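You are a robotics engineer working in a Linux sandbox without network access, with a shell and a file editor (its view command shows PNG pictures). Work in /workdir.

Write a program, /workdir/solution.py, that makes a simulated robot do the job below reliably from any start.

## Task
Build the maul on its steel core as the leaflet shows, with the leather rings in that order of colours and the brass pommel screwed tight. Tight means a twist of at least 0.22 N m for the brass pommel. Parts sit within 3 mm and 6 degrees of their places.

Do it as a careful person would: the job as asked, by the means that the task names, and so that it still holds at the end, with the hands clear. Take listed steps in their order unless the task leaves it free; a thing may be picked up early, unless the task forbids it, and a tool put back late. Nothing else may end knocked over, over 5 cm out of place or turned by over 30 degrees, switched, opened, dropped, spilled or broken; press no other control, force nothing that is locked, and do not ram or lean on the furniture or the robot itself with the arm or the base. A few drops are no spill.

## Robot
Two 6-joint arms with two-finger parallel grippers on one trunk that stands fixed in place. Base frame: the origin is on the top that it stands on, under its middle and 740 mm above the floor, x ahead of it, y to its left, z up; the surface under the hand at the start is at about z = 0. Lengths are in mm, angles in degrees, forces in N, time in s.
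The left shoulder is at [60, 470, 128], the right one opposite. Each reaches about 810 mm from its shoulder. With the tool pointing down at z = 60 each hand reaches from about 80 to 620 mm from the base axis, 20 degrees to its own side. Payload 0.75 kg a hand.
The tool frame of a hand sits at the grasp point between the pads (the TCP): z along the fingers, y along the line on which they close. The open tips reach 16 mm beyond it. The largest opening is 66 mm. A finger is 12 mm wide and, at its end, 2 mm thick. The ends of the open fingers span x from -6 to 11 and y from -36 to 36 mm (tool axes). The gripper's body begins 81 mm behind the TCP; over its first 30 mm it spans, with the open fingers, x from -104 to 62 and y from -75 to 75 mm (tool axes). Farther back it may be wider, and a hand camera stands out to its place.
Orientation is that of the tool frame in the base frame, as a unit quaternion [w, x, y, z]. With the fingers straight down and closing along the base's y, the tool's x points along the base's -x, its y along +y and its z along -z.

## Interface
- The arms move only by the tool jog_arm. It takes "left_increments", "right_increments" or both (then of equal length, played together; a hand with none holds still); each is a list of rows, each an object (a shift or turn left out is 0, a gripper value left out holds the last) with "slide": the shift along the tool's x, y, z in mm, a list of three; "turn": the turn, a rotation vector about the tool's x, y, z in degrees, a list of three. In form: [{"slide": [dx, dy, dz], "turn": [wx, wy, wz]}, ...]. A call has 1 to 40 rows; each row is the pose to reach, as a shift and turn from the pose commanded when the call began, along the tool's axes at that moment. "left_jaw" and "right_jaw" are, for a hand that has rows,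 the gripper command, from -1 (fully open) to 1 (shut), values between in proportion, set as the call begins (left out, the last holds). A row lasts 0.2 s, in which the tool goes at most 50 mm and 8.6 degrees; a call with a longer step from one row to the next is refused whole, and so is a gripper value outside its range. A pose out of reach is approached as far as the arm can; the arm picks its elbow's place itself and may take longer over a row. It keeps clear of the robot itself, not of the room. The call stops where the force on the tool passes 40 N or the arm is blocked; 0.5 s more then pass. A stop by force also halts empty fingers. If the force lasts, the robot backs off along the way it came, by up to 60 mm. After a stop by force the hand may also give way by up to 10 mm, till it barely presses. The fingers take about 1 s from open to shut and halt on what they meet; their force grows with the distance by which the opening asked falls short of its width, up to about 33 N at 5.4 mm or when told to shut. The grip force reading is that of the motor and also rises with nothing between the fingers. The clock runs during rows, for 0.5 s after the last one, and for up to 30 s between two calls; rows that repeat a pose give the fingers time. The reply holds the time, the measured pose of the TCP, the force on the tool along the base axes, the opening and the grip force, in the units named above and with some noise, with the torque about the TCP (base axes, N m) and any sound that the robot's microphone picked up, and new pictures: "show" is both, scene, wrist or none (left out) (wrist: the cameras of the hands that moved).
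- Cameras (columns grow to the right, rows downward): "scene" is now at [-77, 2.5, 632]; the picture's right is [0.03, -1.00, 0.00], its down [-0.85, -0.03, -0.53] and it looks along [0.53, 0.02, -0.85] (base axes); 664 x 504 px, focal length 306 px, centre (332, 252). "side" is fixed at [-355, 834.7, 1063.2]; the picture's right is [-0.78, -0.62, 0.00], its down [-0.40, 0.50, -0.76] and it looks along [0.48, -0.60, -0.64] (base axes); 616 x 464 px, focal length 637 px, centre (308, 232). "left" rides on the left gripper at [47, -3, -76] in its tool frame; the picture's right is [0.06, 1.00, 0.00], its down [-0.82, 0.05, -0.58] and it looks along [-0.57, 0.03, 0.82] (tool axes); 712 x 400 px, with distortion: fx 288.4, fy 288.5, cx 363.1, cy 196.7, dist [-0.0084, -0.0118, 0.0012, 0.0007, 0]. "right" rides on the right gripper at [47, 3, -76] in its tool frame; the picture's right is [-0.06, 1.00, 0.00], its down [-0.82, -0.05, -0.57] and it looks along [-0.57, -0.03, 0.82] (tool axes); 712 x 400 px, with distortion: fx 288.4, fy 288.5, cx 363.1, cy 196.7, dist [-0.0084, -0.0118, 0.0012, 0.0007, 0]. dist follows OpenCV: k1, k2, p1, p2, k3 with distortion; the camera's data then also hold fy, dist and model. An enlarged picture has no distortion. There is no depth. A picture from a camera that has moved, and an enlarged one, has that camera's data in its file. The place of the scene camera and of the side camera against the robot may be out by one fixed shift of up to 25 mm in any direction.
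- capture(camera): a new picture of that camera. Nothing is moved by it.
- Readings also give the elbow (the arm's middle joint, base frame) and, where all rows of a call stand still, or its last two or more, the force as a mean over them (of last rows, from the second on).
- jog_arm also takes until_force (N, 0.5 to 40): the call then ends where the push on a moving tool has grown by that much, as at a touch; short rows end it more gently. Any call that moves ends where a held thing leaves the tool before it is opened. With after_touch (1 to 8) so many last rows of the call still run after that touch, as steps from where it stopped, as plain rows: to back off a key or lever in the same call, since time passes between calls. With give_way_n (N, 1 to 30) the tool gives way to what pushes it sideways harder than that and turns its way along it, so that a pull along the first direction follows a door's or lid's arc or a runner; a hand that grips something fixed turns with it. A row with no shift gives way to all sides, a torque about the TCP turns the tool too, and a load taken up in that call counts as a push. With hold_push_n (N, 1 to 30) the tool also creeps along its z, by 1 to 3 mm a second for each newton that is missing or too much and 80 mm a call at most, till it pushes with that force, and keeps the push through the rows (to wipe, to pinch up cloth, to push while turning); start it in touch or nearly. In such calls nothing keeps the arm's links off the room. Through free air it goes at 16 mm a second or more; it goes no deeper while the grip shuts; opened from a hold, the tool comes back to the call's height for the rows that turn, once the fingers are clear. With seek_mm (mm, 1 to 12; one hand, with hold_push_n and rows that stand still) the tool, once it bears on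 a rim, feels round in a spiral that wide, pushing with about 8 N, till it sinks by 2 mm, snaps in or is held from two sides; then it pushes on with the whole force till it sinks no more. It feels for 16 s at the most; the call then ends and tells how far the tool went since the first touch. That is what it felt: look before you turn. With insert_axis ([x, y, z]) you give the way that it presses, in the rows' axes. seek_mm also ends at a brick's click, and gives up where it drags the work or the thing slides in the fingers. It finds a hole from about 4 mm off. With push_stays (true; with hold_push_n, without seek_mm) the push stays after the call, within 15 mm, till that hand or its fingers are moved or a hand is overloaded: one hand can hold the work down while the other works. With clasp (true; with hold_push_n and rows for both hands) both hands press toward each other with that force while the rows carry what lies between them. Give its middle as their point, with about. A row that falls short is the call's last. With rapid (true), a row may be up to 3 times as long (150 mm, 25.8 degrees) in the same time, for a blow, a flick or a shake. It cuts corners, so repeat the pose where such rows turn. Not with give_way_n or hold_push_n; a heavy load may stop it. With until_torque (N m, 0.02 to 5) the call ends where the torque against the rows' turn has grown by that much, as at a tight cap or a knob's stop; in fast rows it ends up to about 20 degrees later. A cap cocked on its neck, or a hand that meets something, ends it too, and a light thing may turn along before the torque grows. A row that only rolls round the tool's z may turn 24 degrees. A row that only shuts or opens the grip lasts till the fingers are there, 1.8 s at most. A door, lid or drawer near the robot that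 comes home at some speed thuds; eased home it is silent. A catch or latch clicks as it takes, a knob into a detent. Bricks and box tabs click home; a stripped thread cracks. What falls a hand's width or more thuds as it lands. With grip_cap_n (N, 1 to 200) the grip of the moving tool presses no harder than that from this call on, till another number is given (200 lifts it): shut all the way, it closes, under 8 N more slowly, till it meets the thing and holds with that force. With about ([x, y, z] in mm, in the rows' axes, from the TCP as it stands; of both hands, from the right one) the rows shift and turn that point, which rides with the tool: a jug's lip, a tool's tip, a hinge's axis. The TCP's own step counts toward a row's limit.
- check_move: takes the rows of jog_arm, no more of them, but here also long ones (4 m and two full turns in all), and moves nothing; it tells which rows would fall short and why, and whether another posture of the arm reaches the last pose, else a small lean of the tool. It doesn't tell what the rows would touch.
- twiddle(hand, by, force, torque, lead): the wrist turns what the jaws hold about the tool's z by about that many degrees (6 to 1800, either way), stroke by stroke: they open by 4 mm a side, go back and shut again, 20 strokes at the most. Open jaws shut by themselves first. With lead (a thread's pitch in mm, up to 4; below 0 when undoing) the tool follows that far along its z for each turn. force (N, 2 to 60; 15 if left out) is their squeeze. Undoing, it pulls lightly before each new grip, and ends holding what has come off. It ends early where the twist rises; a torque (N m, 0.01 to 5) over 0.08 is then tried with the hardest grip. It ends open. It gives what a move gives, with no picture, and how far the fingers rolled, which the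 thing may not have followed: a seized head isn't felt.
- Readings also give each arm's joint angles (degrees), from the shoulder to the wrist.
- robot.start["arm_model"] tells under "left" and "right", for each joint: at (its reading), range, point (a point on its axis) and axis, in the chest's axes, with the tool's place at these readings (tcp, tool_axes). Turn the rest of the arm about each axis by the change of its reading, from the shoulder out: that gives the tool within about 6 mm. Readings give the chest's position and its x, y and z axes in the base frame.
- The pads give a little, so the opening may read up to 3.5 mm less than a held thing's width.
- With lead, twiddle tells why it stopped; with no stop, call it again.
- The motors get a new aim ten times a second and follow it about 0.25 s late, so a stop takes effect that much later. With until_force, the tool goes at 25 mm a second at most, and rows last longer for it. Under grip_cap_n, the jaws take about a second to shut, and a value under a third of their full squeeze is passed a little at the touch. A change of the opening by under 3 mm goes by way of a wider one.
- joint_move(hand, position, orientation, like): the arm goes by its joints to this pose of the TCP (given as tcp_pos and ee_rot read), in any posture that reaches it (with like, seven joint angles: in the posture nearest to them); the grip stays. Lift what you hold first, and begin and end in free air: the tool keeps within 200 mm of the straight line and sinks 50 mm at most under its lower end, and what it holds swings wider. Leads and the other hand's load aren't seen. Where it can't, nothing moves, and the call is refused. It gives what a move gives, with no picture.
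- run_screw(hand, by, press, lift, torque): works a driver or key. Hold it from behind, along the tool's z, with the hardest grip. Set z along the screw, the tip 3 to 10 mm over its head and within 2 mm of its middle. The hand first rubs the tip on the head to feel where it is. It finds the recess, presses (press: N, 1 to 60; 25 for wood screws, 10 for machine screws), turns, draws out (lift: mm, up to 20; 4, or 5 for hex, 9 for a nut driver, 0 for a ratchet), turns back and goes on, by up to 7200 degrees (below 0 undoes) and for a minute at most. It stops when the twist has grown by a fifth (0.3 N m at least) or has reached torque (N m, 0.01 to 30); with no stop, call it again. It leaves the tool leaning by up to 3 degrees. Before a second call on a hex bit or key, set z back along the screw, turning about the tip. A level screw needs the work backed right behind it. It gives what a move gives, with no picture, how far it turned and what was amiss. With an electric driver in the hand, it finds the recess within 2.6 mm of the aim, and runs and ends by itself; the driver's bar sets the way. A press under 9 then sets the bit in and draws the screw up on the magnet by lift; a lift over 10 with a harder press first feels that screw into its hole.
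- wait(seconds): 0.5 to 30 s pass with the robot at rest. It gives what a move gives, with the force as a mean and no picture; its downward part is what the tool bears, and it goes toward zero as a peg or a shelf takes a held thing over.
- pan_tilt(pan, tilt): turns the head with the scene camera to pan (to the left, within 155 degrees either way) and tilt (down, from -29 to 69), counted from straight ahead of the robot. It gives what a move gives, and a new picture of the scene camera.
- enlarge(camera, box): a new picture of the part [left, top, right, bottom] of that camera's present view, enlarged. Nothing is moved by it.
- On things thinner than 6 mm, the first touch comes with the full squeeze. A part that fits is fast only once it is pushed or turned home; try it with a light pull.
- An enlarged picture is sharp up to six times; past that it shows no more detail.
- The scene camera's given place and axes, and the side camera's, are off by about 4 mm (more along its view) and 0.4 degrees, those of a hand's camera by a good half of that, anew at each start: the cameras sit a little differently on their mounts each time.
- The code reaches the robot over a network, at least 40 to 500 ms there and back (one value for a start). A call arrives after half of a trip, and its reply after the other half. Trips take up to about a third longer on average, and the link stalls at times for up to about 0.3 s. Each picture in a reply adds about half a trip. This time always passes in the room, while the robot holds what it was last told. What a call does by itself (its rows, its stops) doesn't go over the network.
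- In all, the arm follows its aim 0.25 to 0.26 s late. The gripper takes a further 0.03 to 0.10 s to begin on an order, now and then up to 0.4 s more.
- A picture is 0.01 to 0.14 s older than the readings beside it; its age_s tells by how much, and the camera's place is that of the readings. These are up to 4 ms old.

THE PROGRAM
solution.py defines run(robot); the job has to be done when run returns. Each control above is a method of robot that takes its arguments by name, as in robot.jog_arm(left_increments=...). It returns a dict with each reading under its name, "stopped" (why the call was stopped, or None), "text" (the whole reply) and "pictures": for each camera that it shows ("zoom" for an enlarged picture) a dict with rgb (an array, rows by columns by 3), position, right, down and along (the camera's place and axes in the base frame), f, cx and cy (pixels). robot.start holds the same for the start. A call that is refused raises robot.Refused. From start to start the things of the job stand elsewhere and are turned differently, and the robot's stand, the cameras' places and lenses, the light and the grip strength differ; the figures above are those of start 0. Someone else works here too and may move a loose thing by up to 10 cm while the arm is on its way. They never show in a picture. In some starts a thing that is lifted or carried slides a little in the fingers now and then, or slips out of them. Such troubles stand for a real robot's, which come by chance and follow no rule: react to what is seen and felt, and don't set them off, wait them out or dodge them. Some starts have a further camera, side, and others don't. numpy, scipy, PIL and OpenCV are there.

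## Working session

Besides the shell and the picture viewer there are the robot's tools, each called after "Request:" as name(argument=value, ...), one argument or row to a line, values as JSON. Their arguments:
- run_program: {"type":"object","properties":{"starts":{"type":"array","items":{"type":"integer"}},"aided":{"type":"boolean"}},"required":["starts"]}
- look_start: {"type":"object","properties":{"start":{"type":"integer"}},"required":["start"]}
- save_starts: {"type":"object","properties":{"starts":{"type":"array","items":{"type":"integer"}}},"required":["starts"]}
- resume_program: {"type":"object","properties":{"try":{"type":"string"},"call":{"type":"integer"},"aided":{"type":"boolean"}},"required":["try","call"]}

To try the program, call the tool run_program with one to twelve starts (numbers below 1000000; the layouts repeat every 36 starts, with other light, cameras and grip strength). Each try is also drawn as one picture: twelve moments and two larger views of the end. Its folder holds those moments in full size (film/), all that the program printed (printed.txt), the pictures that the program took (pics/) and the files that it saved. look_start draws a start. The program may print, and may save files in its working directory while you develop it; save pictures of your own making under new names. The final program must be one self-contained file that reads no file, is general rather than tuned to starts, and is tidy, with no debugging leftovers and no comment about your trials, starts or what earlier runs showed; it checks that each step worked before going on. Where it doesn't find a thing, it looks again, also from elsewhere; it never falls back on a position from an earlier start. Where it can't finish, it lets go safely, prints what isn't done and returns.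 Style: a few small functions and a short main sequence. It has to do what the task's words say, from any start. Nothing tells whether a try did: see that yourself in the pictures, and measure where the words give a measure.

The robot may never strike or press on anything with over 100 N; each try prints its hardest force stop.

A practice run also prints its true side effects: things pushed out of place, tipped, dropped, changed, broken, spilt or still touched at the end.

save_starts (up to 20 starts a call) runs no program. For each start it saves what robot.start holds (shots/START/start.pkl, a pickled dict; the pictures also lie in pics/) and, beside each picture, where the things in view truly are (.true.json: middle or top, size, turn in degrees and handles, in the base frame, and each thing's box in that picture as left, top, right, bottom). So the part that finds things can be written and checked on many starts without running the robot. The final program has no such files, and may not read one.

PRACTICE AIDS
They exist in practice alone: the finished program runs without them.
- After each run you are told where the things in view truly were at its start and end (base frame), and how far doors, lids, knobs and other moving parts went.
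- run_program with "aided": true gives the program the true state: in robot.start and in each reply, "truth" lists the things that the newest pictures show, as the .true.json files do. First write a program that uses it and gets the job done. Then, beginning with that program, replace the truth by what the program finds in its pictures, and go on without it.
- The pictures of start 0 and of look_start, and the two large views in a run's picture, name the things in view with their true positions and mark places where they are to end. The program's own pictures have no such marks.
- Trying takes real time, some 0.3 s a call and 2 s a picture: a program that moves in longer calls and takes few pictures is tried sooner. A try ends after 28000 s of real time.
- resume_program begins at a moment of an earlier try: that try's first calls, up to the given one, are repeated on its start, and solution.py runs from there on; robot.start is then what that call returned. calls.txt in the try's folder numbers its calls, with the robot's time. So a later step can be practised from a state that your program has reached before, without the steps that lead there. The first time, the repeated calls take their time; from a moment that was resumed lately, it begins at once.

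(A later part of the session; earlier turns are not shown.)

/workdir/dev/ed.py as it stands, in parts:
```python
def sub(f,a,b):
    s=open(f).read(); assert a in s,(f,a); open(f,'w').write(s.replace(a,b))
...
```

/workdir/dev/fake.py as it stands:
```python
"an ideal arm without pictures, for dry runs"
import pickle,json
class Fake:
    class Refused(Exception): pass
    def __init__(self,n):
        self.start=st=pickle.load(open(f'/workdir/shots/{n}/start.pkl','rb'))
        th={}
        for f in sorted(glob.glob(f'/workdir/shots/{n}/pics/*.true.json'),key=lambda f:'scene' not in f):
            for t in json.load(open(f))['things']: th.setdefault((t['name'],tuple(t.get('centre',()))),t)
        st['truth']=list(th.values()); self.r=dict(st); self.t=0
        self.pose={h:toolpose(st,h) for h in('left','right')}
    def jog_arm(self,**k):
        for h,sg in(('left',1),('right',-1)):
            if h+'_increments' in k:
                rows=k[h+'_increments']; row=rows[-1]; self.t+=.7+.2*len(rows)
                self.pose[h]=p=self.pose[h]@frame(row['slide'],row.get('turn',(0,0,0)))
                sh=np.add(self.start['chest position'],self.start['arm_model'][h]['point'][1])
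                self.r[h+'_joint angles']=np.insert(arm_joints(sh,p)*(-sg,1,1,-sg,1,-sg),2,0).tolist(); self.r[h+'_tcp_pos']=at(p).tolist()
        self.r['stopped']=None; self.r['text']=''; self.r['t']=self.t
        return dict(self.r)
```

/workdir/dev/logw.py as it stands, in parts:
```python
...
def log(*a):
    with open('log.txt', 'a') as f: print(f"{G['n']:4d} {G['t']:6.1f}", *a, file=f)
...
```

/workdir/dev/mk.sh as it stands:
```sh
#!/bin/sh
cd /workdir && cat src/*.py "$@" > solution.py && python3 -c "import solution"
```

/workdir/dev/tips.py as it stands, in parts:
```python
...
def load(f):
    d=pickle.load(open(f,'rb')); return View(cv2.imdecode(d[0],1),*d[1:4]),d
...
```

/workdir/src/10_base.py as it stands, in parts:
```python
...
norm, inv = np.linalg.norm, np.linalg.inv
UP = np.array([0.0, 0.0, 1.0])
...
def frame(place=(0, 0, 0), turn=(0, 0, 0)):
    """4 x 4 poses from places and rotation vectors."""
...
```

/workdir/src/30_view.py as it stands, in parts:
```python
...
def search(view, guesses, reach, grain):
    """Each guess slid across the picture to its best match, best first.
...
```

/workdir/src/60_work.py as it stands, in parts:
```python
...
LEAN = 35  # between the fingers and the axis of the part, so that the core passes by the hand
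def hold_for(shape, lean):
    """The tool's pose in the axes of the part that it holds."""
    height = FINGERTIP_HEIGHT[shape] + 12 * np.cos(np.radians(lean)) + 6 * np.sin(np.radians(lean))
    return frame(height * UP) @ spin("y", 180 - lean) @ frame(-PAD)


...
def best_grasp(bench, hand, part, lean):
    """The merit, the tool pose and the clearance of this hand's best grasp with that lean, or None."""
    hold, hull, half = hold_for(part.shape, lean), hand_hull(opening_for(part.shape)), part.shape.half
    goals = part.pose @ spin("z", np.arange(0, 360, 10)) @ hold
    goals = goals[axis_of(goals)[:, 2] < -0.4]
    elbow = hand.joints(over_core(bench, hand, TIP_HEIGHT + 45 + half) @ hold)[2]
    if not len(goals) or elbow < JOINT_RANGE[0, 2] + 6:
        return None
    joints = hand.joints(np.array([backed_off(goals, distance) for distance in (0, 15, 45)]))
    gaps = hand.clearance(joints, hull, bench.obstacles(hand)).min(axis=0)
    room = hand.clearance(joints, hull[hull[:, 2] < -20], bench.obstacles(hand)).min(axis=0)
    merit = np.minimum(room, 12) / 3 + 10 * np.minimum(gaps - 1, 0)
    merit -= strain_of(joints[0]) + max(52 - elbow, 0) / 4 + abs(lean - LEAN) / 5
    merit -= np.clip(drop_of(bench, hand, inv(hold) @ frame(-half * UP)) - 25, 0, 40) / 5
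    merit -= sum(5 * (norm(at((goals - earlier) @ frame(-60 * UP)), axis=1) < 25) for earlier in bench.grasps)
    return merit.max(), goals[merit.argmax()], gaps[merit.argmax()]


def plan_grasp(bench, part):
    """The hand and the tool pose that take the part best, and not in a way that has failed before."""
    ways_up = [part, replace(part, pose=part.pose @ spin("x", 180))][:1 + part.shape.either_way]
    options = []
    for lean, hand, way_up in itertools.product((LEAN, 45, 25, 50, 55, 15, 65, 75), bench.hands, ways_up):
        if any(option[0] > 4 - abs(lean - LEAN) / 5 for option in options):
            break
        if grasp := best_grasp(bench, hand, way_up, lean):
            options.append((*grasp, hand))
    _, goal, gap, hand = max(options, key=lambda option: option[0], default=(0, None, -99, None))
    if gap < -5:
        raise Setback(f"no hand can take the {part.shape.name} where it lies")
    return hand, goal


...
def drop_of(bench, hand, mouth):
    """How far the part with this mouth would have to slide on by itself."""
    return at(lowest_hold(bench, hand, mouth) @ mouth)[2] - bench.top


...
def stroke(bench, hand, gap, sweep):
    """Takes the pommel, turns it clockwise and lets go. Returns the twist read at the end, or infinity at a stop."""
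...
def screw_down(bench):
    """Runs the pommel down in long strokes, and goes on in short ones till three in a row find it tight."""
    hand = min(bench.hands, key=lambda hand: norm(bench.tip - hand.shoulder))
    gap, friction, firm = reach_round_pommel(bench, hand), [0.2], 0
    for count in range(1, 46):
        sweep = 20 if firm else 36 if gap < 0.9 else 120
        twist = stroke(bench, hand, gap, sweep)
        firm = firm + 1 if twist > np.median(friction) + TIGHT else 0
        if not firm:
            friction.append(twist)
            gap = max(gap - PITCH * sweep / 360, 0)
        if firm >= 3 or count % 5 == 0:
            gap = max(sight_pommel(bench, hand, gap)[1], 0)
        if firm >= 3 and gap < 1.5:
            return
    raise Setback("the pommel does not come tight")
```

```bash
cd /workdir && cat > dev/drops.py <<'E'
import sys,re,numpy as np
for d in sys.argv[1:]:
    out=[];m=None
    for l in open(d+'/log.txt'):
        if k:=re.search(r'plan_grasp ===== (\d+) .* (left|right) .*lean (\d+)',l): st=k[1]+k[2][0]+k[3]
        if k:=re.search(r' sight_over_core \[([^\]]*)\] \[([^\]]*)\]',l): m=np.array(k[1].split(),float); ax=np.array(k[2].split(),float)/57.3
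        if k:=re.search(r' thread \[([^\]]*)\]',l): out.append(f"{st}:{np.array(k[1].split(),float)[2]+m@ax:.0f}")
    print(d[5:],' '.join(out))
E
python3 dev/drops.py runs/038_start* runs/042_start*
```

```text
038_start10 0r35:-9 1r35:-14 2r35:-14 3l45:-15 4r35:-13 5l45:-17 6r25:-13 7r25:-16 8l35:-14 9r35:-13
038_start11 0r35:17 1r35:24 2r35:9 3r25:-6 4r25:-13 5r25:-15 6r35:-16 7r35:-11 8l35:-11 9l35:-15
038_start14 0l35:-9 1r45:-21 2r45:-22 3l35:-13 4l45:-15 5l35:-15 6r45:-19 7l35:-11 8l35:-12 9r45:-30
038_start15 0l45:-22 1r35:26 2r35:-12 3r35:-4 4l35:-15 5l35:-17 6r35:-14 7l35:-14 8l35:-15 9l45:-12
038_start16 0l35:-8 1r45:-19 2l35:-9 3r45:-21 4l35:-21 5l25:-21 6l35:-24 7l35:-21 8r45:-22 9r45:-22
038_start17 0l35:-10 1r35:-20 2r35:-16 3l35:-12 4l35:-10 5l35:-15 6l35:-13 7l35:-13 8l35:-13 9r35:-19
038_start19 0l45:-28 1r35:24 2l35:-16 3l35:-14 4r35:-12 5r25:-13 6r35:-14 7l35:-13 8l35:-14 9r35:-7
038_start2 0l45:-24 1r35:-17 2l35:-15 3l50:-16 4l35:-23 5l35:-21 6r25:-16 7l35:-16 8l65:-14 9r35:-15
038_start39 0l35:-30 1r35:-10 2r35:-13 3l25:-17 4l35:-20 5l35:-18 6r35:-16 7r35:-13 8l35:-17 9l35:-25
038_start41 0l50:-18 1r35:-17 2r25:1 3r35:-18 4r25:-21 5r25:-16 6r35:-20 7l35:-12 8l45:-9 9r25:-18
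038_start7 0l35:-24 1r35:29 2r25:22 3r35:-5 4r35:-12 5l35:-16 6r35:-13 7r35:-8 8l25:-16 9r35:-4
038_start8 0l35:-24 1r35:-16 2r35:-15 3r45:-13 4r35:-13 5l35:-17 6l35:-16 7l35:-17 8l35:-14 9r35:-16
042_start151 0r35:77 1r35:40 2r35:25 3r35:9 4r35:4 5l35:3 6r35:1 7r35:6 8l25:6 9r25:10
042_start40 0l45:29 1r35:41 2r35:27 3l35:3 4r35:4 5l35:6 6l35:3 7l45:2 8r35:6 9r35:10
042_start42 0l45:34 1r35:6 2r25:29 3l35:6 4r25:3 5r15:5 6r35:1 7l35:5 8l35:6 9r25:6
042_start43 0r35:75 1r35:42 2r35:23 3r35:8 4r35:3 5l35:3 6r35:1 7r35:6 8l25:7 9r35:8
042_start45 0l35:39 1r35:44 2r50:6 3l45:5 4r35:3 5r35:0 6l35:3 7l35:7 8l35:4 9l35:6
042_start48 0l45:40 1r35:35 2r35:0 3l25:15 4r35:-2 5l35:3 6l35:3 7l35:3 8l25:8 9l35:6
042_start49 0l35:32 1r35:37 2r35:26 3r35:5 4r35:4 5r55:4 6l35:4 7l35:6 8l35:8 9r35:8
042_start54 0l35:31 1r35:9 2l25:27 3r35:5 4r35:3 5r35:0 6r35:1 7l25:2 8l35:6 9r35:9
042_start72 0l45:31 1r35:8 2l35:5 3l35:0 4r35:4 5l35:5 6r35:4 7r35:4 8r25:5 9r35:5
042_start73 0r35:70 1r35:42 2l35:5 3l35:6 4r25:5 5r35:2 6r35:2 7l35:5 8l35:6 9r35:8
042_start77 0l50:32 1r35:36 2r35:6 3r35:1 4r25:4 5r25:3 6r35:2 7r35:4 8l45:5 9r25:4
042_start89 0l35:41 1l35:11 2l35:6 3l35:3 4l35:4 5l35:4 6l35:2 7r35:8 8l35:3 9r35:7
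```

```bash
cd /workdir && cat dev/p1.py; cat dev/ed.py; cat dev/chk.py; ls shots | tr '\n' ' '; cp -r src src_042
```

```text
"dry run of the motion plans on surveyed layouts"
exec(open('/workdir/dev/dv.py').read()); exec(open('/workdir/dev/fake.py').read())
import time
S={}
for k in (1,0): S.update(pickle.load(open(f'/workdir/tmp/surv{k}.pkl','rb')))
class B(Bench):
    def __init__(s,hands,n):
        b,l,P=S[n]; s.hands=hands; s.board=Thing(BOARD,b); s.leaflet=Thing(LEAFLET,l); s.P={k:Thing(STEPS[k],p) for k,p in P.items()}
        s.step=0; s.grasps=[]
    def loose(s): return s.P
for n in (map(int,sys.argv[1:]) if sys.argv[1:] else S):
    R=Fake(n%36); rig=Rig(R); hands=[Hand(rig,'left'),Hand(rig,'right')]; t0=time.time()
    for hand in hands:
        hand.slide(nudge(hand.planned(), 25 * UP)); hand.travel(frame((260, 540 * hand.sign, 290)) @ spin("y", 180), [], OPEN)
    b=B(hands,n); print('start',n,b.tip,at(b.leaflet.pose))
    def go(hand,pose,name):
        j=hand.joints(pose); c=hand.clearance(j,hand.hull(),b.obstacles(hand)); t=R.t; t1=time.time()
        try: hand.travel(pose,b.obstacles(hand))
        except Setback as e: print('   FAIL',name,e,j,c)
        if c<5 or R.t-t>7 or time.time()-t1>3: print('     ',name,hand.side,j,c.round(1),round(R.t-t,1),round(time.time()-t1,1))
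    for hand in hands:
        above = over_core(b, hand, TIP_HEIGHT + 45) @ hold_for(RING, LEAN + 5)
        for i,pose in enumerate((*watch_poses(b, hand), above, rest_pose(b, hand))): go(hand,pose,f'set{i}')
    for k in range(10):
        if k not in b.P: continue
        part=b.P.pop(k); b.P[k]=part
        try: hand,goal=plan_grasp(b,part)
        except Setback as e: print('  ',k,e); b.P.pop(k); b.step+=1; continue
        hull=hand_hull(opening_for(part.shape)); j=hand.joints(goal)
        lean=np.degrees(np.arccos(abs(axis_of(goal)@axis_of(part.pose))))
        c=hand.clearance(j,hull,b.obstacles(hand))
        hand.opening=opening_for(part.shape)
        go(hand,backed_off(goal,45),'pre'); hand.slide(goal); b.P.pop(k)
        hand.load=replace(part,pose=inv(goal)@part.pose); R.r[hand.side+'_gripper_width']=30
        hand.slide(backed_off(goal,45))
        go(hand,holding_at(b,hand,TIP_HEIGHT+45),'over'); hand.slide(holding_at(b,hand,TIP_HEIGHT+26))
        w=b.other(hand)
        for p in watch_poses(b,w): go(w,p,'watch')
        heights = np.linspace(TIP_HEIGHT - 15, max(b.top + 1.5, 45), 80)
        way = within_room(hand, np.array([holding_at(b, hand, height) for height in heights]), b.obstacles(hand))
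        if k==9: way=within_room(hand, holding_at(b, hand, TIP_HEIGHT - 7, np.arange(0, -46, -5)), [b.leaflet]); print('    swivel',len(way))
        print('  ',k,hand.side,at(part.pose),'tilt',round(np.degrees(np.arccos(axis_of(part.pose)[2]))),'lean',round(lean),j,'gap',c.round(1),'drop',round(at(hand.pose(way[-1])@mouth_of(hand.load))[2]-b.top))
        hand.slide(hand.pose(way[-1])); hand.load=None
        b.step+=1
        hand.slide(nudge(hand.planned(), 25 * UP - 70 * unit(axis_of(hand.pose()) * (1, 1, 0))))
        for h in (hand,w): h.opening=66; go(h,rest_pose(b,h),'rest')
    hand=min(b.hands, key=lambda hand: norm(b.tip - hand.shoulder)); hand.opening=54
    j=hand.joints(round_pommel(b,hand,0,np.arange(-60,61,20))); hull=hand.hull(); print('   screw',hand.side,hand.clearance(j,hull[hull[:,2]<-30],b.obstacles(hand)),'t',round(R.t),round(time.time()-t0))
def sub(f,a,b):
    s=open(f).read(); assert a in s,(f,a); open(f,'w').write(s.replace(a,b))
def cut(f,a,b,new):
    s=open(f).read(); i=s.index(a); j=s.index(b,i) if b else len(s); open(f,'w').write(s[:i]+new+s[j:])
import ast,builtins,re
src=open('/workdir/solution.py').read(); t=ast.parse(src)
import symtable
top=symtable.symtable(src,'s','exec'); G={s.get_name() for s in top.get_symbols() if s.is_assigned() or s.is_imported() or s.is_namespace()}
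def walk(tb):
    for s in tb.get_symbols():
        n=s.get_name()
        if tb is not top and s.is_global() and n not in G and not hasattr(builtins,n): print('undefined',tb.get_name(),n)
        if tb.get_type()=='function' and s.is_local() and n in G: print('shadow',tb.get_name(),n)
    for c in tb.get_children(): walk(c)
walk(top)
for n in sorted(G|{f.name for f in ast.walk(t) if isinstance(f,ast.FunctionDef)}):
    if len(re.findall(r'\b'+n+r'\b',src))<2: print('unused',n)
0 1 10 11 115 12 13 14 15 151 16 17 18 187 19 2 3 38 4 43 47 5 50 51 52 53 55 6 7 74 75 76 78 79 8 81 82 83 84 9 
```

```bash
cd /workdir && cat > /tmp/e.py <<'E'
exec(open('dev/ed.py').read())
f='src/60_work.py'
sub(f,'''    merit -= np.clip(drop_of(bench, hand, inv(hold) @ frame(-half * UP)) - 25, 0, 40) / 5
''','''    steep_mouth = inv(hold_for(part.shape, lean - 3)) @ frame(-half * UP)
    merit -= np.clip(drop_of(bench, hand, steep_mouth) - 25, 0, 40) / 5
''')
sub(f,'(LEAN, 45, 25, 50, 55, 15, 65, 75)','(LEAN, 40, 45, 25, 50, 55, 15, 65, 75)')
sub(f,'''        if firm >= 3 and gap < 1.5:
            return
''','''        if firm >= 3 and gap < 1.5:
            stroke(bench, hand, gap, 36)
            return
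''')
sub(f,'''"""Runs the pommel down in long strokes, and goes on in short ones till three in a row find it tight."""''',
'''"""Runs the pommel down in long strokes, then in short ones till three in a row find it tight, and one more."""''')
E
python3 /tmp/e.py && dev/mk.sh && python3 dev/chk.py; (python3 dev/p1.py 0 1 2 3 4 5 6 7 8 9 > tmp/pa.txt 2>&1 &  python3 dev/p1.py 10 11 12 13 14 15 16 17 18 19 > tmp/pb.txt 2>&1; wait); cat tmp/pa.txt tmp/pb.txt | grep -E "^start|^   [012] |FAIL|Error|no hand" | cut -c1-170
```

```text
shadow frame turn
shadow nudge turn
shadow find_board turn
shadow read_leaflet turn
undefined top self
start 0 [309.8 -44.8 231. ] [480.1 300.7   6.5]
   0 right [ 139.8 -102.2   27.1] tilt 90 lean 50 [ 53.7  23.2 110.8  47.   67.6  19.7] gap 2.5 drop 75
   1 right [ 321.2 -202.9   19.2] tilt 1 lean 40 [  39.    38.    80.8   12.5   99.9 -163.2] gap 1.9 drop 3
   2 left [ 157.  -168.2    8.6] tilt 0 lean 35 [-82.4  44.6  67.9   6.2  32.4  -9.8] gap 3.6 drop 2
KeyError: 1
KeyError: 10
```

```bash
cd /workdir && python3 - <<'E'
import pickle
for k in (0,1): print(sorted(pickle.load(open(f'tmp/surv{k}.pkl','rb'))))
E
ls dev tmp | tr '\n' ' ' | cut -c1-1500; grep -l "surv" dev/*.py; cat dev/t6.py
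```

```text
[4, 5, 9, 12, 17, 18]
[0, 7, 15, 19, 46]
dev: a1.py a2.py a3.py aid.py chk.py drops.py dv.py e1.py e2.py e3.py e4.py e5.py e6.py e7.py e8.py e9.py ed.py fake.py geom.py kin0.py lib0.py logw.py mk.sh mkx.py mont.py p1.py p2.py prof.py q1.py q2.py q3.py q4.py s1.py s2.py s3.py s4.py s5.py s6.py s7.py s8.py show.py show2.py sv.py t1.py t2.py t3.py t5.py t6.py t7.py tb.py tips.py tips2.py tw.py vis0.py x0.py x1.py x2.py xs.py  tmp: a.png a0.txt a1.txt b.png data.pkl fake g034_start36.png g038_start10.png g038_start11.png g038_start14.png g038_start15.png g038_start16.png g038_start17.png g038_start19.png g038_start2.png g038_start39.png g038_start41.png g038_start7.png g038_start8.png ident.pkl ident0.pkl ident1.pkl m.png m0.png m1.png o0 o1 p_after.txt p_before.txt pa.txt pb.txt src_bak1 src_v1 src_v2 surv0.pkl surv1.pkl 
dev/logw.py
dev/p1.py
dev/s8.py
dev/sv.py
"sight_pommel on saved views: t6.py half runs-glob [all]"
exec(open('/workdir/dev/dv.py').read())
class H:
    def look(s,*a): return s.v
LAST=[]
def find(view,thing,r,t,_f=find):
    s=_f(view,thing,r,t); LAST.append(s); return s
for d in sorted(glob.glob(f'/workdir/runs/{sys.argv[2]}*'))[int(sys.argv[1])::2]:
    out=[]; fs=sorted(glob.glob(d+'/v*.pkl'))[100:]
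    gaps=[float(l.split('sight_pommel ')[1].split()[0]) for l in open(d+'/log.txt') if ' sight_pommel ' in l and '->' in l]
    prev=None
    for f in fs:
        D=pickle.load(open(f,'rb'))
        first=D[9].startswith('sight_pommel') and D[4] in('ferrule','tip') and not(prev and prev[9].startswith('sight_pommel') and prev[4]=='tip')
        prev=D
        if not first: continue
        gap=gaps.pop(0) if gaps else 7
        if len(sys.argv)<4 and D[11]!=9: continue
        h=H(); h.v=View(cv2.imdecode(D[0],1),*D[1:4]); b=Bench.__new__(Bench); b.board=Thing(BOARD,frame((*at(D[5])[:2],12))); b.step=10
        tz=[t['centre'][2]-231 for t in D[10] if t['name']=='brass pommel']
        try: fe,g=sight_pommel(b,h,gap); out.append(f'{tz[0]:.0f}:{g:.1f}({fe.score:.1f},{LAST[-1].score:.1f},{tilt_between(fe.pose,np.eye(4)):.0f})')
        except Setback: out.append(f'{tz}:X')
        if len(out)>11: break
    print(d[-10:],*out,flush=True)
    if out and len(sys.argv)<4: draw(h.v,LAST[-2:],d[-10:]+out[-1],k=1.5).crop((250,0,850,600)).save(f'/workdir/tmp/g{d.split("/")[-1]}.png')
```

```bash
cd /workdir && (python3 dev/p1.py 4 5 9 12 17 18 > tmp/pa.txt 2>&1 &  python3 dev/p1.py 0 7 15 19 46 > tmp/pb.txt 2>&1; wait); cat tmp/pa.txt tmp/pb.txt | cut -c1-150
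```

```text
start 4 [360.7 -42.7 231. ] [539.4 259.    6.7]
      pre left [ -37.    21.2   94.1   -0.5  104.3 -164.9] 10.9 7.5 0.2
   0 left [291.5 287.5  40.3] tilt 15 lean 50 [ -37.1   22.7  101.1   -0.5   95.9 -164.8] gap 6.2 drop 30
   1 right [ 229.4 -123.5   12.9] tilt 16 lean 40 [  55.6   26.    97.2   17.7   74.6 -136.2] gap 5.7 drop 3
   2 left [399.2 251.6  20.6] tilt 0 lean 40 [-26.8  42.8  70.9 -12.6 104.  161.5] gap 3.5 drop 2
   3 left [401.5  21.4  20.6] tilt 0 lean 40 [-45.3  30.7  93.7 -47.9  29.4  72. ] gap 3.5 drop 2
   4 right [262.8  73.4  20.5] tilt 0 lean 35 [69.4 31.7 89.3  0.7 24.  -1.2] gap 3.5 drop 2
   5 left [497.7 211.3   8.6] tilt 0 lean 40 [ -44.7   33.    92.2   49.3   54.3 -104.5] gap 1.8 drop 2
   6 left [410.5 107.5  20.6] tilt 0 lean 40 [-31.2  40.   76.5 -41.5  75.3 114.2] gap 3.6 drop 2
   7 right [ 339.7 -216.    20.5] tilt 0 lean 35 [  35.6   34.4   84.6   12.7   93.8 -160.3] gap 3.5 drop 2
   8 right [339.6  79.   17.1] tilt 0 lean 35 [ 71.1  44.4  66.2 -34.3  49.7  66. ] gap 1.7 drop 2
    swivel 10
   9 right [296.  -81.6  23.6] tilt 1 lean 35 [ 66.9  15.5 116.9 -46.5  26.6  75.6] gap 3.1 drop 4
   screw right [31. 31. 31. 31. 31. 31. 31.] t 363 9
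start 5 [359.5 -46.6 231. ] [496.6 193.    5.5]
   0 left [191.7  40.   27. ] tilt 90 lean 50 [-56.1  41.   76.  -34.8  86.9 -35.4] gap 6.2 drop 30
   1 right [ 245.3 -338.    17.7] tilt 32 lean 40 [  36.3   -4.6  137.9    0.1   55.6 -150.6] gap 4.7 drop 3
   2 right [433.8 -90.9  20.7] tilt 1 lean 35 [ 37.1  28.2  95.2  39.8  37.  -71.1] gap 3.6 drop 2
   3 right [ 223.1 -187.2    8.7] tilt 1 lean 35 [  51.5   26.9  100.7   14.1   84.8 -159.2] gap 1.0 drop 2
   4 right [ 422.  -152.    20.7] tilt 1 lean 25 [ 41.6  19.6 106.1  -1.2  30.    2.5] gap 3.7 drop 2
   5 right [ 291.1 -141.    20.6] tilt 0 lean 25 [ 53.7   7.4 125.3   6.5  22.4 -11.8] gap 3.5 drop 2
   6 right [ 480.9 -250.5   15.7] tilt 31 lean 35 [25.8 28.1 89.6  3.9 56.5 15.3] gap 5.6 drop 2
   7 left [406.4  30.2  20.7] tilt 1 lean 35 [-52.   28.4  95.4   1.5  21.2  -3.4] gap 3.4 drop 2
   8 left [427.3 259.9  13.9] tilt 37 lean 40 [ -29.6   22.7   98.7    1.8   60.9 -122.2] gap 4.1 drop 2
    swivel 10
   9 right [ 365.8 -207.    23.5] tilt 1 lean 25 [ 40.7   7.8 124.3  -0.   23.8   0.7] gap 3.3 drop 4
   screw right [31. 31. 31. 31. 31. 31. 31.] t 351 9
start 9 [310.3  55.1 231. ] [470.3 330.6   6.3]
   0 left [163.4 286.6  35.1] tilt 0 lean 40 [ -75.4    8.2  125.    15.6   84.2 -162.3] gap 6.1 drop 34
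   1 right [298.9 -20.4  19.2] tilt 1 lean 40 [ 71.2  23.7 106.3 -55.5  29.5  84.7] gap 1.1 drop 3
   2 right [ 315.2 -268.3   16.6] tilt 91 lean 55 [ 51.9  26.4 102.9 -20.7  81.4 -27.8] gap 3.1 drop 42
   3 left [431.  167.3  15.7] tilt 31 lean 45 [-40.1  23.7  98.5   4.8  42.3 -35.6] gap 6.2 drop 2
   4 right [362.2 -37.3  20.6] tilt 0 lean 35 [ 61.6  25.7 100.1 -38.2  29.1  61.3] gap 3.5 drop 2
   5 right [382.5 -91.4  20.6] tilt 1 lean 35 [ 41.5  22.  106.4  43.6  30.5 -72.8] gap 3.5 drop 2
   6 left [ 168.4 -173.4    8.6] tilt 0 lean 35 [-81.8  46.2  65.1   8.1  33.9 -12.6] gap 1.5 drop 2
      pre left [ -48.3   24.9   91.3   12.    95.7 -160.6] 25.6 7.1 0.0
   7 left [316.4 251.7  20.8] tilt 1 lean 35 [ -47.7   27.    97.3   12.3   87.7 -161.7] gap 3.7 drop 2
   8 left [200.7 202.4  17.7] tilt 2 lean 35 [ -70.6   20.9  107.6   12.9   82.  -159.7] gap 1.9 drop 2
    swivel 10
   9 left [174.7 124.8  12.5] tilt 5 lean 35 [ -87.7   14.2  120.2   40.    51.9 -113.6] gap 4.0 drop 4
   screw left [31. 31. 31. 31. 31. 31. 31.] t 362 9
start 12 [310.9  54.5 231. ] [487.8 319.3   8.6]
   0 left [131.3 168.4  27.2] tilt 90 lean 45 [-107.6   14.1  128.4   50.4   64.4   26.5] gap 6.3 drop 34
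   1 right [ 186.4 -187.8   14.4] tilt 21 lean 40 [  64.9   19.3  108.6    2.7   77.1 -146.4] gap 1.6 drop 3
   2 right [ 332.7 -234.4   20.6] tilt 0 lean 35 [  34.    31.4   89.8   12.4   91.5 -160.7] gap 3.5 drop 2
   3 left [341.6 123.5  20.5] tilt 0 lean 25 [-47.8  14.4 114.6 -15.3  27.7  28.6] gap 3.5 drop 11
   4 right [448.7 -75.2   8.5] tilt 0 lean 35 [ 51.7  31.   93.3 -36.8  30.2  59.7] gap 3.5 drop 2
   5 left [363.2 381.6   8.5] tilt 0 lean 35 [ -30.4   21.7  109.9   23.5   76.7 -148.7] gap 3.5 drop 2
   6 left [241.7 -97.9  20.6] tilt 0 lean 35 [-72.9  34.4  84.5   4.6  26.1  -6.3] gap 3.4 drop 2
      pre left [ -40.4   27.7   87.    11.    98.5 -162. ] 31.6 7.3 0.0
   7 left [348.9 279.1  20.6] tilt 0 lean 35 [ -39.9   29.5   93.2   11.2   90.6 -163.1] gap 3.5 drop 2
   8 left [367.5 210.8  17.4] tilt 1 lean 35 [-36.1  39.4  75.2  -8.3  98.5 164.9] gap 1.6 drop 2
    swivel 10
   9 left [ 318.5 -117.    23.6] tilt 1 lean 35 [-69.2  43.9  66.4  16.   37.6 -29.5] gap 2.9 drop 4
   screw left [31. 31. 31. 31. 31. 31. 31.] t 375 9
start 17 [310.  56. 231.] [489.4 379.6   8.1]
      over left [-58.8 -12.6 113.   -0.    4.7   0. ] -99.0 3.9 0.2
   0 left [468.5 341.9  40.6] tilt 57 lean 75 [-14.2  12.5 111.8  -9.7  35.9  -6.3] gap 6.2 drop 192
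   1 left [189.4  -3.6  15.2] tilt 24 lean 40 [-69.4  39.1  71.4 -14.6  78.4 117.2] gap 4.6 drop 3
   2 left [182.2 148.9   8.7] tilt 1 lean 35 [-54.4  23.6 106.5 -27.   75.2 141.8] gap 3.1 drop 2
   3 left [393.7  80.1  20.6] tilt 0 lean 35 [-39.4  26.5  98.9 -44.8  39.4  82.3] gap 3.6 drop 2
   4 left [ 212.1 -146.9   20.7] tilt 1 lean 35 [-76.1  41.5  71.5  -0.4  31.7   1.4] gap 3.9 drop 2
   5 left [309.  365.9  16.3] tilt 34 lean 35 [ -21.7   -2.2  134.9    0.8   47.7 -112.2] gap 6.4 drop 2
   6 left [292.4 133.   20.6] tilt 0 lean 35 [-39.5  23.6 103.6 -38.1  65.3 120.9] gap 3.5 drop 2
   7 right [ 433.  -185.6   15.5] tilt 29 lean 35 [36.2 26.1 93.1  1.9 53.2 26.6] gap 7.3 drop 2
   8 left [211.6 357.5  16.1] tilt 52 lean 35 [-11.8 -10.1 148.4 -24.4  55.  -94.6] gap 1.3 drop 2
    swivel 10
   9 right [325.3 -33.2  23.9] tilt 3 lean 35 [ 62.9  22.2 105.3 -28.5  23.4  46.8] gap 2.9 drop 4
   screw left [31. 31. 31. 31. 31. 31. 31.] t 361 9
start 18 [310.7  52.4 231. ] [463.7 415.9   5.4]
   0 right [453.5  14.6  35.2] tilt 0 lean 40 [51.2 35.7 78.9 -2.3 25.7  2.8] gap 6.1 drop 34
   1 right [ 164.9 -198.2    7. ] tilt 0 lean 40 [ 92.2  14.6 125.6 -38.9  66.  141.1] gap 1.7 drop 3
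   2 left [398.4 163.   20.6] tilt 0 lean 25 [-41.7  15.4 113.2  -2.8  25.9   5. ] gap 3.6 drop 28
   3 right [218.1 120.1  20.6] tilt 0 lean 35 [ 78.5  37.9  78.  -20.7  32.2  32.9] gap 3.8 drop 2
   4 right [ 414.2 -197.4   20.8] tilt 1 lean 35 [  27.7   41.7   70.4   22.5   93.8 -140.3] gap 3.6 drop 2
   5 right [163.2 159.4   8.6] tilt 0 lean 35 [80.9 43.2 70.3 -1.5 31.7  1.8] gap 3.5 drop 2
   6 right [ 233.  -283.4    8.7] tilt 1 lean 35 [ 57.5  17.4 117.8 -13.4  78.6 164.2] gap 3.6 drop 2
   7 left [162.9  43.2   8.6] tilt 0 lean 25 [-75.9  14.4 117.9  -3.3  22.5   5.7] gap 3.6 drop 2
   8 left [278.7 -52.5  17.4] tilt 1 lean 35 [-78.6  40.7  73.7  40.5  58.6 -88. ] gap 1.8 drop 2
    swivel 10
   9 right [435.5 -88.9  17.4] tilt 27 lean 35 [43.5 34.9 78.4  5.1 54.7 23.8] gap 3.8 drop 4
   screw left [31. 31. 31. 31. 31. 31. 31.] t 357 10
start 0 [309.8 -44.8 231. ] [480.1 300.7   6.5]
   0 right [ 139.8 -102.2   27.1] tilt 90 lean 50 [ 53.7  23.2 110.8  47.   67.6  19.7] gap 2.5 drop 75
   1 right [ 321.2 -202.9   19.2] tilt 1 lean 40 [  39.    38.    80.8   12.5   99.9 -163.2] gap 1.9 drop 3
   2 left [ 157.  -168.2    8.6] tilt 0 lean 35 [-82.4  44.6  67.9   6.2  32.4  -9.8] gap 3.6 drop 2
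   3 left [332.5 219.9  20.6] tilt 0 lean 35 [ -48.8   33.1   86.7   11.8   93.1 -161.6] gap 3.5 drop 2
   4 right [434.8  -6.2  14.6] tilt 25 lean 40 [47.  40.8 70.7 15.3 46.2  4.2] gap 1.4 drop 2
   5 left [225.9   1.5  20.5] tilt 0 lean 35 [-62.4  21.8 106.7 -44.4  30.2  72.5] gap 3.5 drop 2
   6 right [ 351.5 -363.5    8.6] tilt 0 lean 35 [ 37.3  18.6 115.6 -29.   71.7 142.9] gap 3.6 drop 2
   7 right [200.7  94.8  20.6] tilt 0 lean 35 [ 74.9  32.1  88.7   7.4  24.5 -10.8] gap 3.5 drop 2
   8 right [ 458.9 -160.4    5.1] tilt 0 lean 25 [ 38.4  24.4 101.5  -3.   29.1   5.2] gap 1.6 drop 2
    swivel 10
   9 right [ 187.3 -248.8   17.8] tilt 30 lean 35 [  60.6   -0.4  133.2    0.5   54.5 -135.1] gap 2.8 drop 4
   screw right [31. 31. 31. 31. 31. 31. 31.] t 361 8
start 7 [309.5   4.4 231. ] [459.6 292.7   8.8]
   0 left [175.3  79.4  42.3] tilt 25 lean 40 [-69.8   5.1 121.2 -19.6  32.2  79.1] gap 6.1 drop 34
   1 right [ 433.3 -188.6   14.2] tilt 20 lean 40 [ 36.7  19.3 107.7  -0.2  30.9  19.4] gap 4.0 drop 3
   2 right [278.3 -72.3  20.6] tilt 0 lean 35 [ 52.2  15.4 117.6  51.2  27.1 -80.2] gap 3.6 drop 2
   3 right [259.7 161.3  20.6] tilt 0 lean 40 [73.1 44.9 67.2 -4.5 27.6  6.2] gap 3.6 drop 2
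   4 right [ 217.  -294.    20.6] tilt 0 lean 35 [  37.9   12.6  121.9   12.5   78.5 -163.8] gap 3.5 drop 2
   5 left [237.  226.7  20.6] tilt 0 lean 35 [-44.8  21.9 106.6 -13.9  84.2 160.6] gap 3.5 drop 2
   6 right [ 365.9 -278.4   20.6] tilt 0 lean 35 [  25.2   31.3   89.9   12.4   91.3 -161.3] gap 3.7 drop 2
   7 right [429.6 -15.9  16.1] tilt 33 lean 35 [44.1 45.7 60.4 21.  62.8  2.8] gap 1.0 drop 2
   8 left [408.1  69.6  17.7] tilt 2 lean 35 [-43.5  25.8  99.9 -34.2  27.2  58.2] gap 1.2 drop 2
    swivel 10
   9 right [415.  -95.7  23.5] tilt 1 lean 25 [46.4 24.3 98.8  0.4 31.   0.4] gap 3.7 drop 4
   screw left [31. 31. 31. 31. 31. 31. 31.] t 352 8
start 15 [360.2   3.9 231. ] [531.9 251.5   8.4]
   0 left [184.7 299.5  27. ] tilt 90 lean 50 [-97.1   0.5 147.8  43.5  63.6  61. ] gap 2.5 drop 53
   1 right [ 369.6 -101.    19.1] tilt 0 lean 40 [  34.4   34.9   86.4   43.2   70.  -115.1] gap 1.8 drop 3
   2 right [437.8 -58.3  20.7] tilt 1 lean 35 [ 44.1  28.9  94.2  22.8  24.9 -33.8] gap 3.4 drop 2
   3 right [ 311.9 -181.7   20.6] tilt 0 lean 35 [  42.3   35.4   82.6   12.7   94.9 -160.4] gap 3.5 drop 2
   4 left [ 260.5 -113.5   20.6] tilt 0 lean 35 [-70.1  38.1  77.7  -6.   29.3   9.9] gap 3.7 drop 2
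   5 left [317.4 314.4  16.1] tilt 33 lean 35 [ -31.2    3.1  128.     2.4   50.1 -122.7] gap 6.0 drop 2
   6 right [ 450.6 -211.3   20.6] tilt 0 lean 35 [ 41.6  17.2 114.5 -47.8  26.4  73.7] gap 3.4 drop 2
   7 left [470.9 176.2  20.7] tilt 1 lean 35 [-27.7  22.9 104.8 -43.   30.3  71.5] gap 3.4 drop 2
   8 left [299.1  33.6  17.3] tilt 1 lean 35 [-69.3  22.3 105.8  42.6  31.  -70.9] gap 1.8 drop 2
    swivel 10
   9 left [424.4   9.9  24.3] tilt 4 lean 35 [-39.7  58.8  38.7 -37.3  86.9  92.8] gap -1.4 drop 4
   screw left [31. 31. 31. 31. 31. 31. 31.] t 357 9
start 19 [310.2 -46.5 231. ] [484.2 257.8   8.8]
   0 left [305.  299.7  27.2] tilt 90 lean 50 [-53.9  23.2 108.4  24.9  82.1  29.1] gap 6.2 drop 43
   1 right [ 430.4 -103.3   15.5] tilt 24 lean 40 [44.4 28.9 90.2 -0.2 41.9 27.7] gap 2.0 drop 3
   2 left [446.  153.6   8.5] tilt 0 lean 35 [-46.4  22.9 108.   45.4  25.5 -69.6] gap 3.5 drop 2
   3 left [402.4  93.3  20.6] tilt 0 lean 35 [-41.6  22.3 106.1 -39.9  24.9  61. ] gap 3.5 drop 2
   4 right [ 336.2 -107.1   20.6] tilt 0 lean 35 [ 44.2  15.5 117.5  50.6  25.8 -78.1] gap 1.0 drop 2
   5 right [163.3  -2.3   8.6] tilt 0 lean 25 [ 76.9  20.3 108.    3.7  26.9  -7.3] gap 3.5 drop 2
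      pre right [ 38.   21.7  97.1 -12.3  94.1 160.7] 31.6 7.3 0.0
   6 right [ 333.2 -316.4   20.6] tilt 0 lean 35 [ 37.3  24.1 102.9 -12.6  86.1 161.9] gap 3.5 drop 2
   7 left [413.1  11.1  20.6] tilt 0 lean 35 [-50.7  31.7  89.5 -12.2  24.6  19. ] gap 3.4 drop 2
   8 left [350.3 147.8  17.3] tilt 1 lean 35 [-39.   41.9  70.9 -20.   96.3 145.1] gap 1.5 drop 2
    swivel 10
   9 right [239.   21.6  24.1] tilt 3 lean 35 [ 78.3  27.6  95.4 -36.5  39.4  72.6] gap 3.4 drop 4
   screw right [31. 31. 31. 31. 31. 31. 31.] t 354 10
start 46 [360.6 -45.9 231. ] [530.6 250.3   7.1]
   0 right [269.4  41.7  47. ] tilt 0 lean 40 [ 73.   23.8  97.5 -36.   25.4  51.2] gap 6.1 drop 34
   1 right [ 266.8 -286.3   19.4] tilt 1 lean 40 [  28.6   20.   112.6   18.3   83.1 -157.8] gap 1.8 drop 3
   2 right [ 224.6 -175.     8.6] tilt 0 lean 35 [  50.9   27.7   99.4   17.    84.2 -155.5] gap 2.6 drop 2
   3 left [482.3 210.3  15.4] tilt 29 lean 40 [-31.3  27.9  90.6   0.1  48.8 -23.1] gap 6.4 drop 2
   4 right [ 325.4 -357.9   15.6] tilt 30 lean 35 [ 23.1   4.9 126.2  -2.3  56.3 122.8] gap 6.9 drop 2
   5 left [302.1 263.8  16.3] tilt 34 lean 40 [ -39.3    9.8  119.2   -0.3   59.4 -137. ] gap 5.5 drop 2
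   6 right [ 491.8 -194.2    8.6] tilt 0 lean 35 [ 38.9  24.4 105.4 -42.8  24.7  64.2] gap 2.8 drop 2
   7 right [ 290.8 -147.9   20.6] tilt 0 lean 25 [ 55.7   6.6 126.4  -7.   22.4  11.5] gap 3.4 drop 2
   8 left [213.2 207.3   5.9] tilt 3 lean 40 [ -78.6   19.9  115.8   30.8   73.8 -140.5] gap 1.0 drop 2
    swivel 10
   9 right [ 368.9 -237.9   23.7] tilt 2 lean 25 [ 37.7   5.4 127.7  -3.9  23.2  10.1] gap 3.0 drop 4
   screw right [31. 31. 31. 31. 31. 31. 31.] t 360 10
```

```bash
cd /workdir && dev/mk.sh && python3 dev/chk.py; awk 'length>120' solution.py | wc -l; grep -n -E "truth|open\(|pickle" solution.py
```

```text
shadow frame turn
shadow nudge turn
shadow find_board turn
shadow read_leaflet turn
undefined top self
0
```

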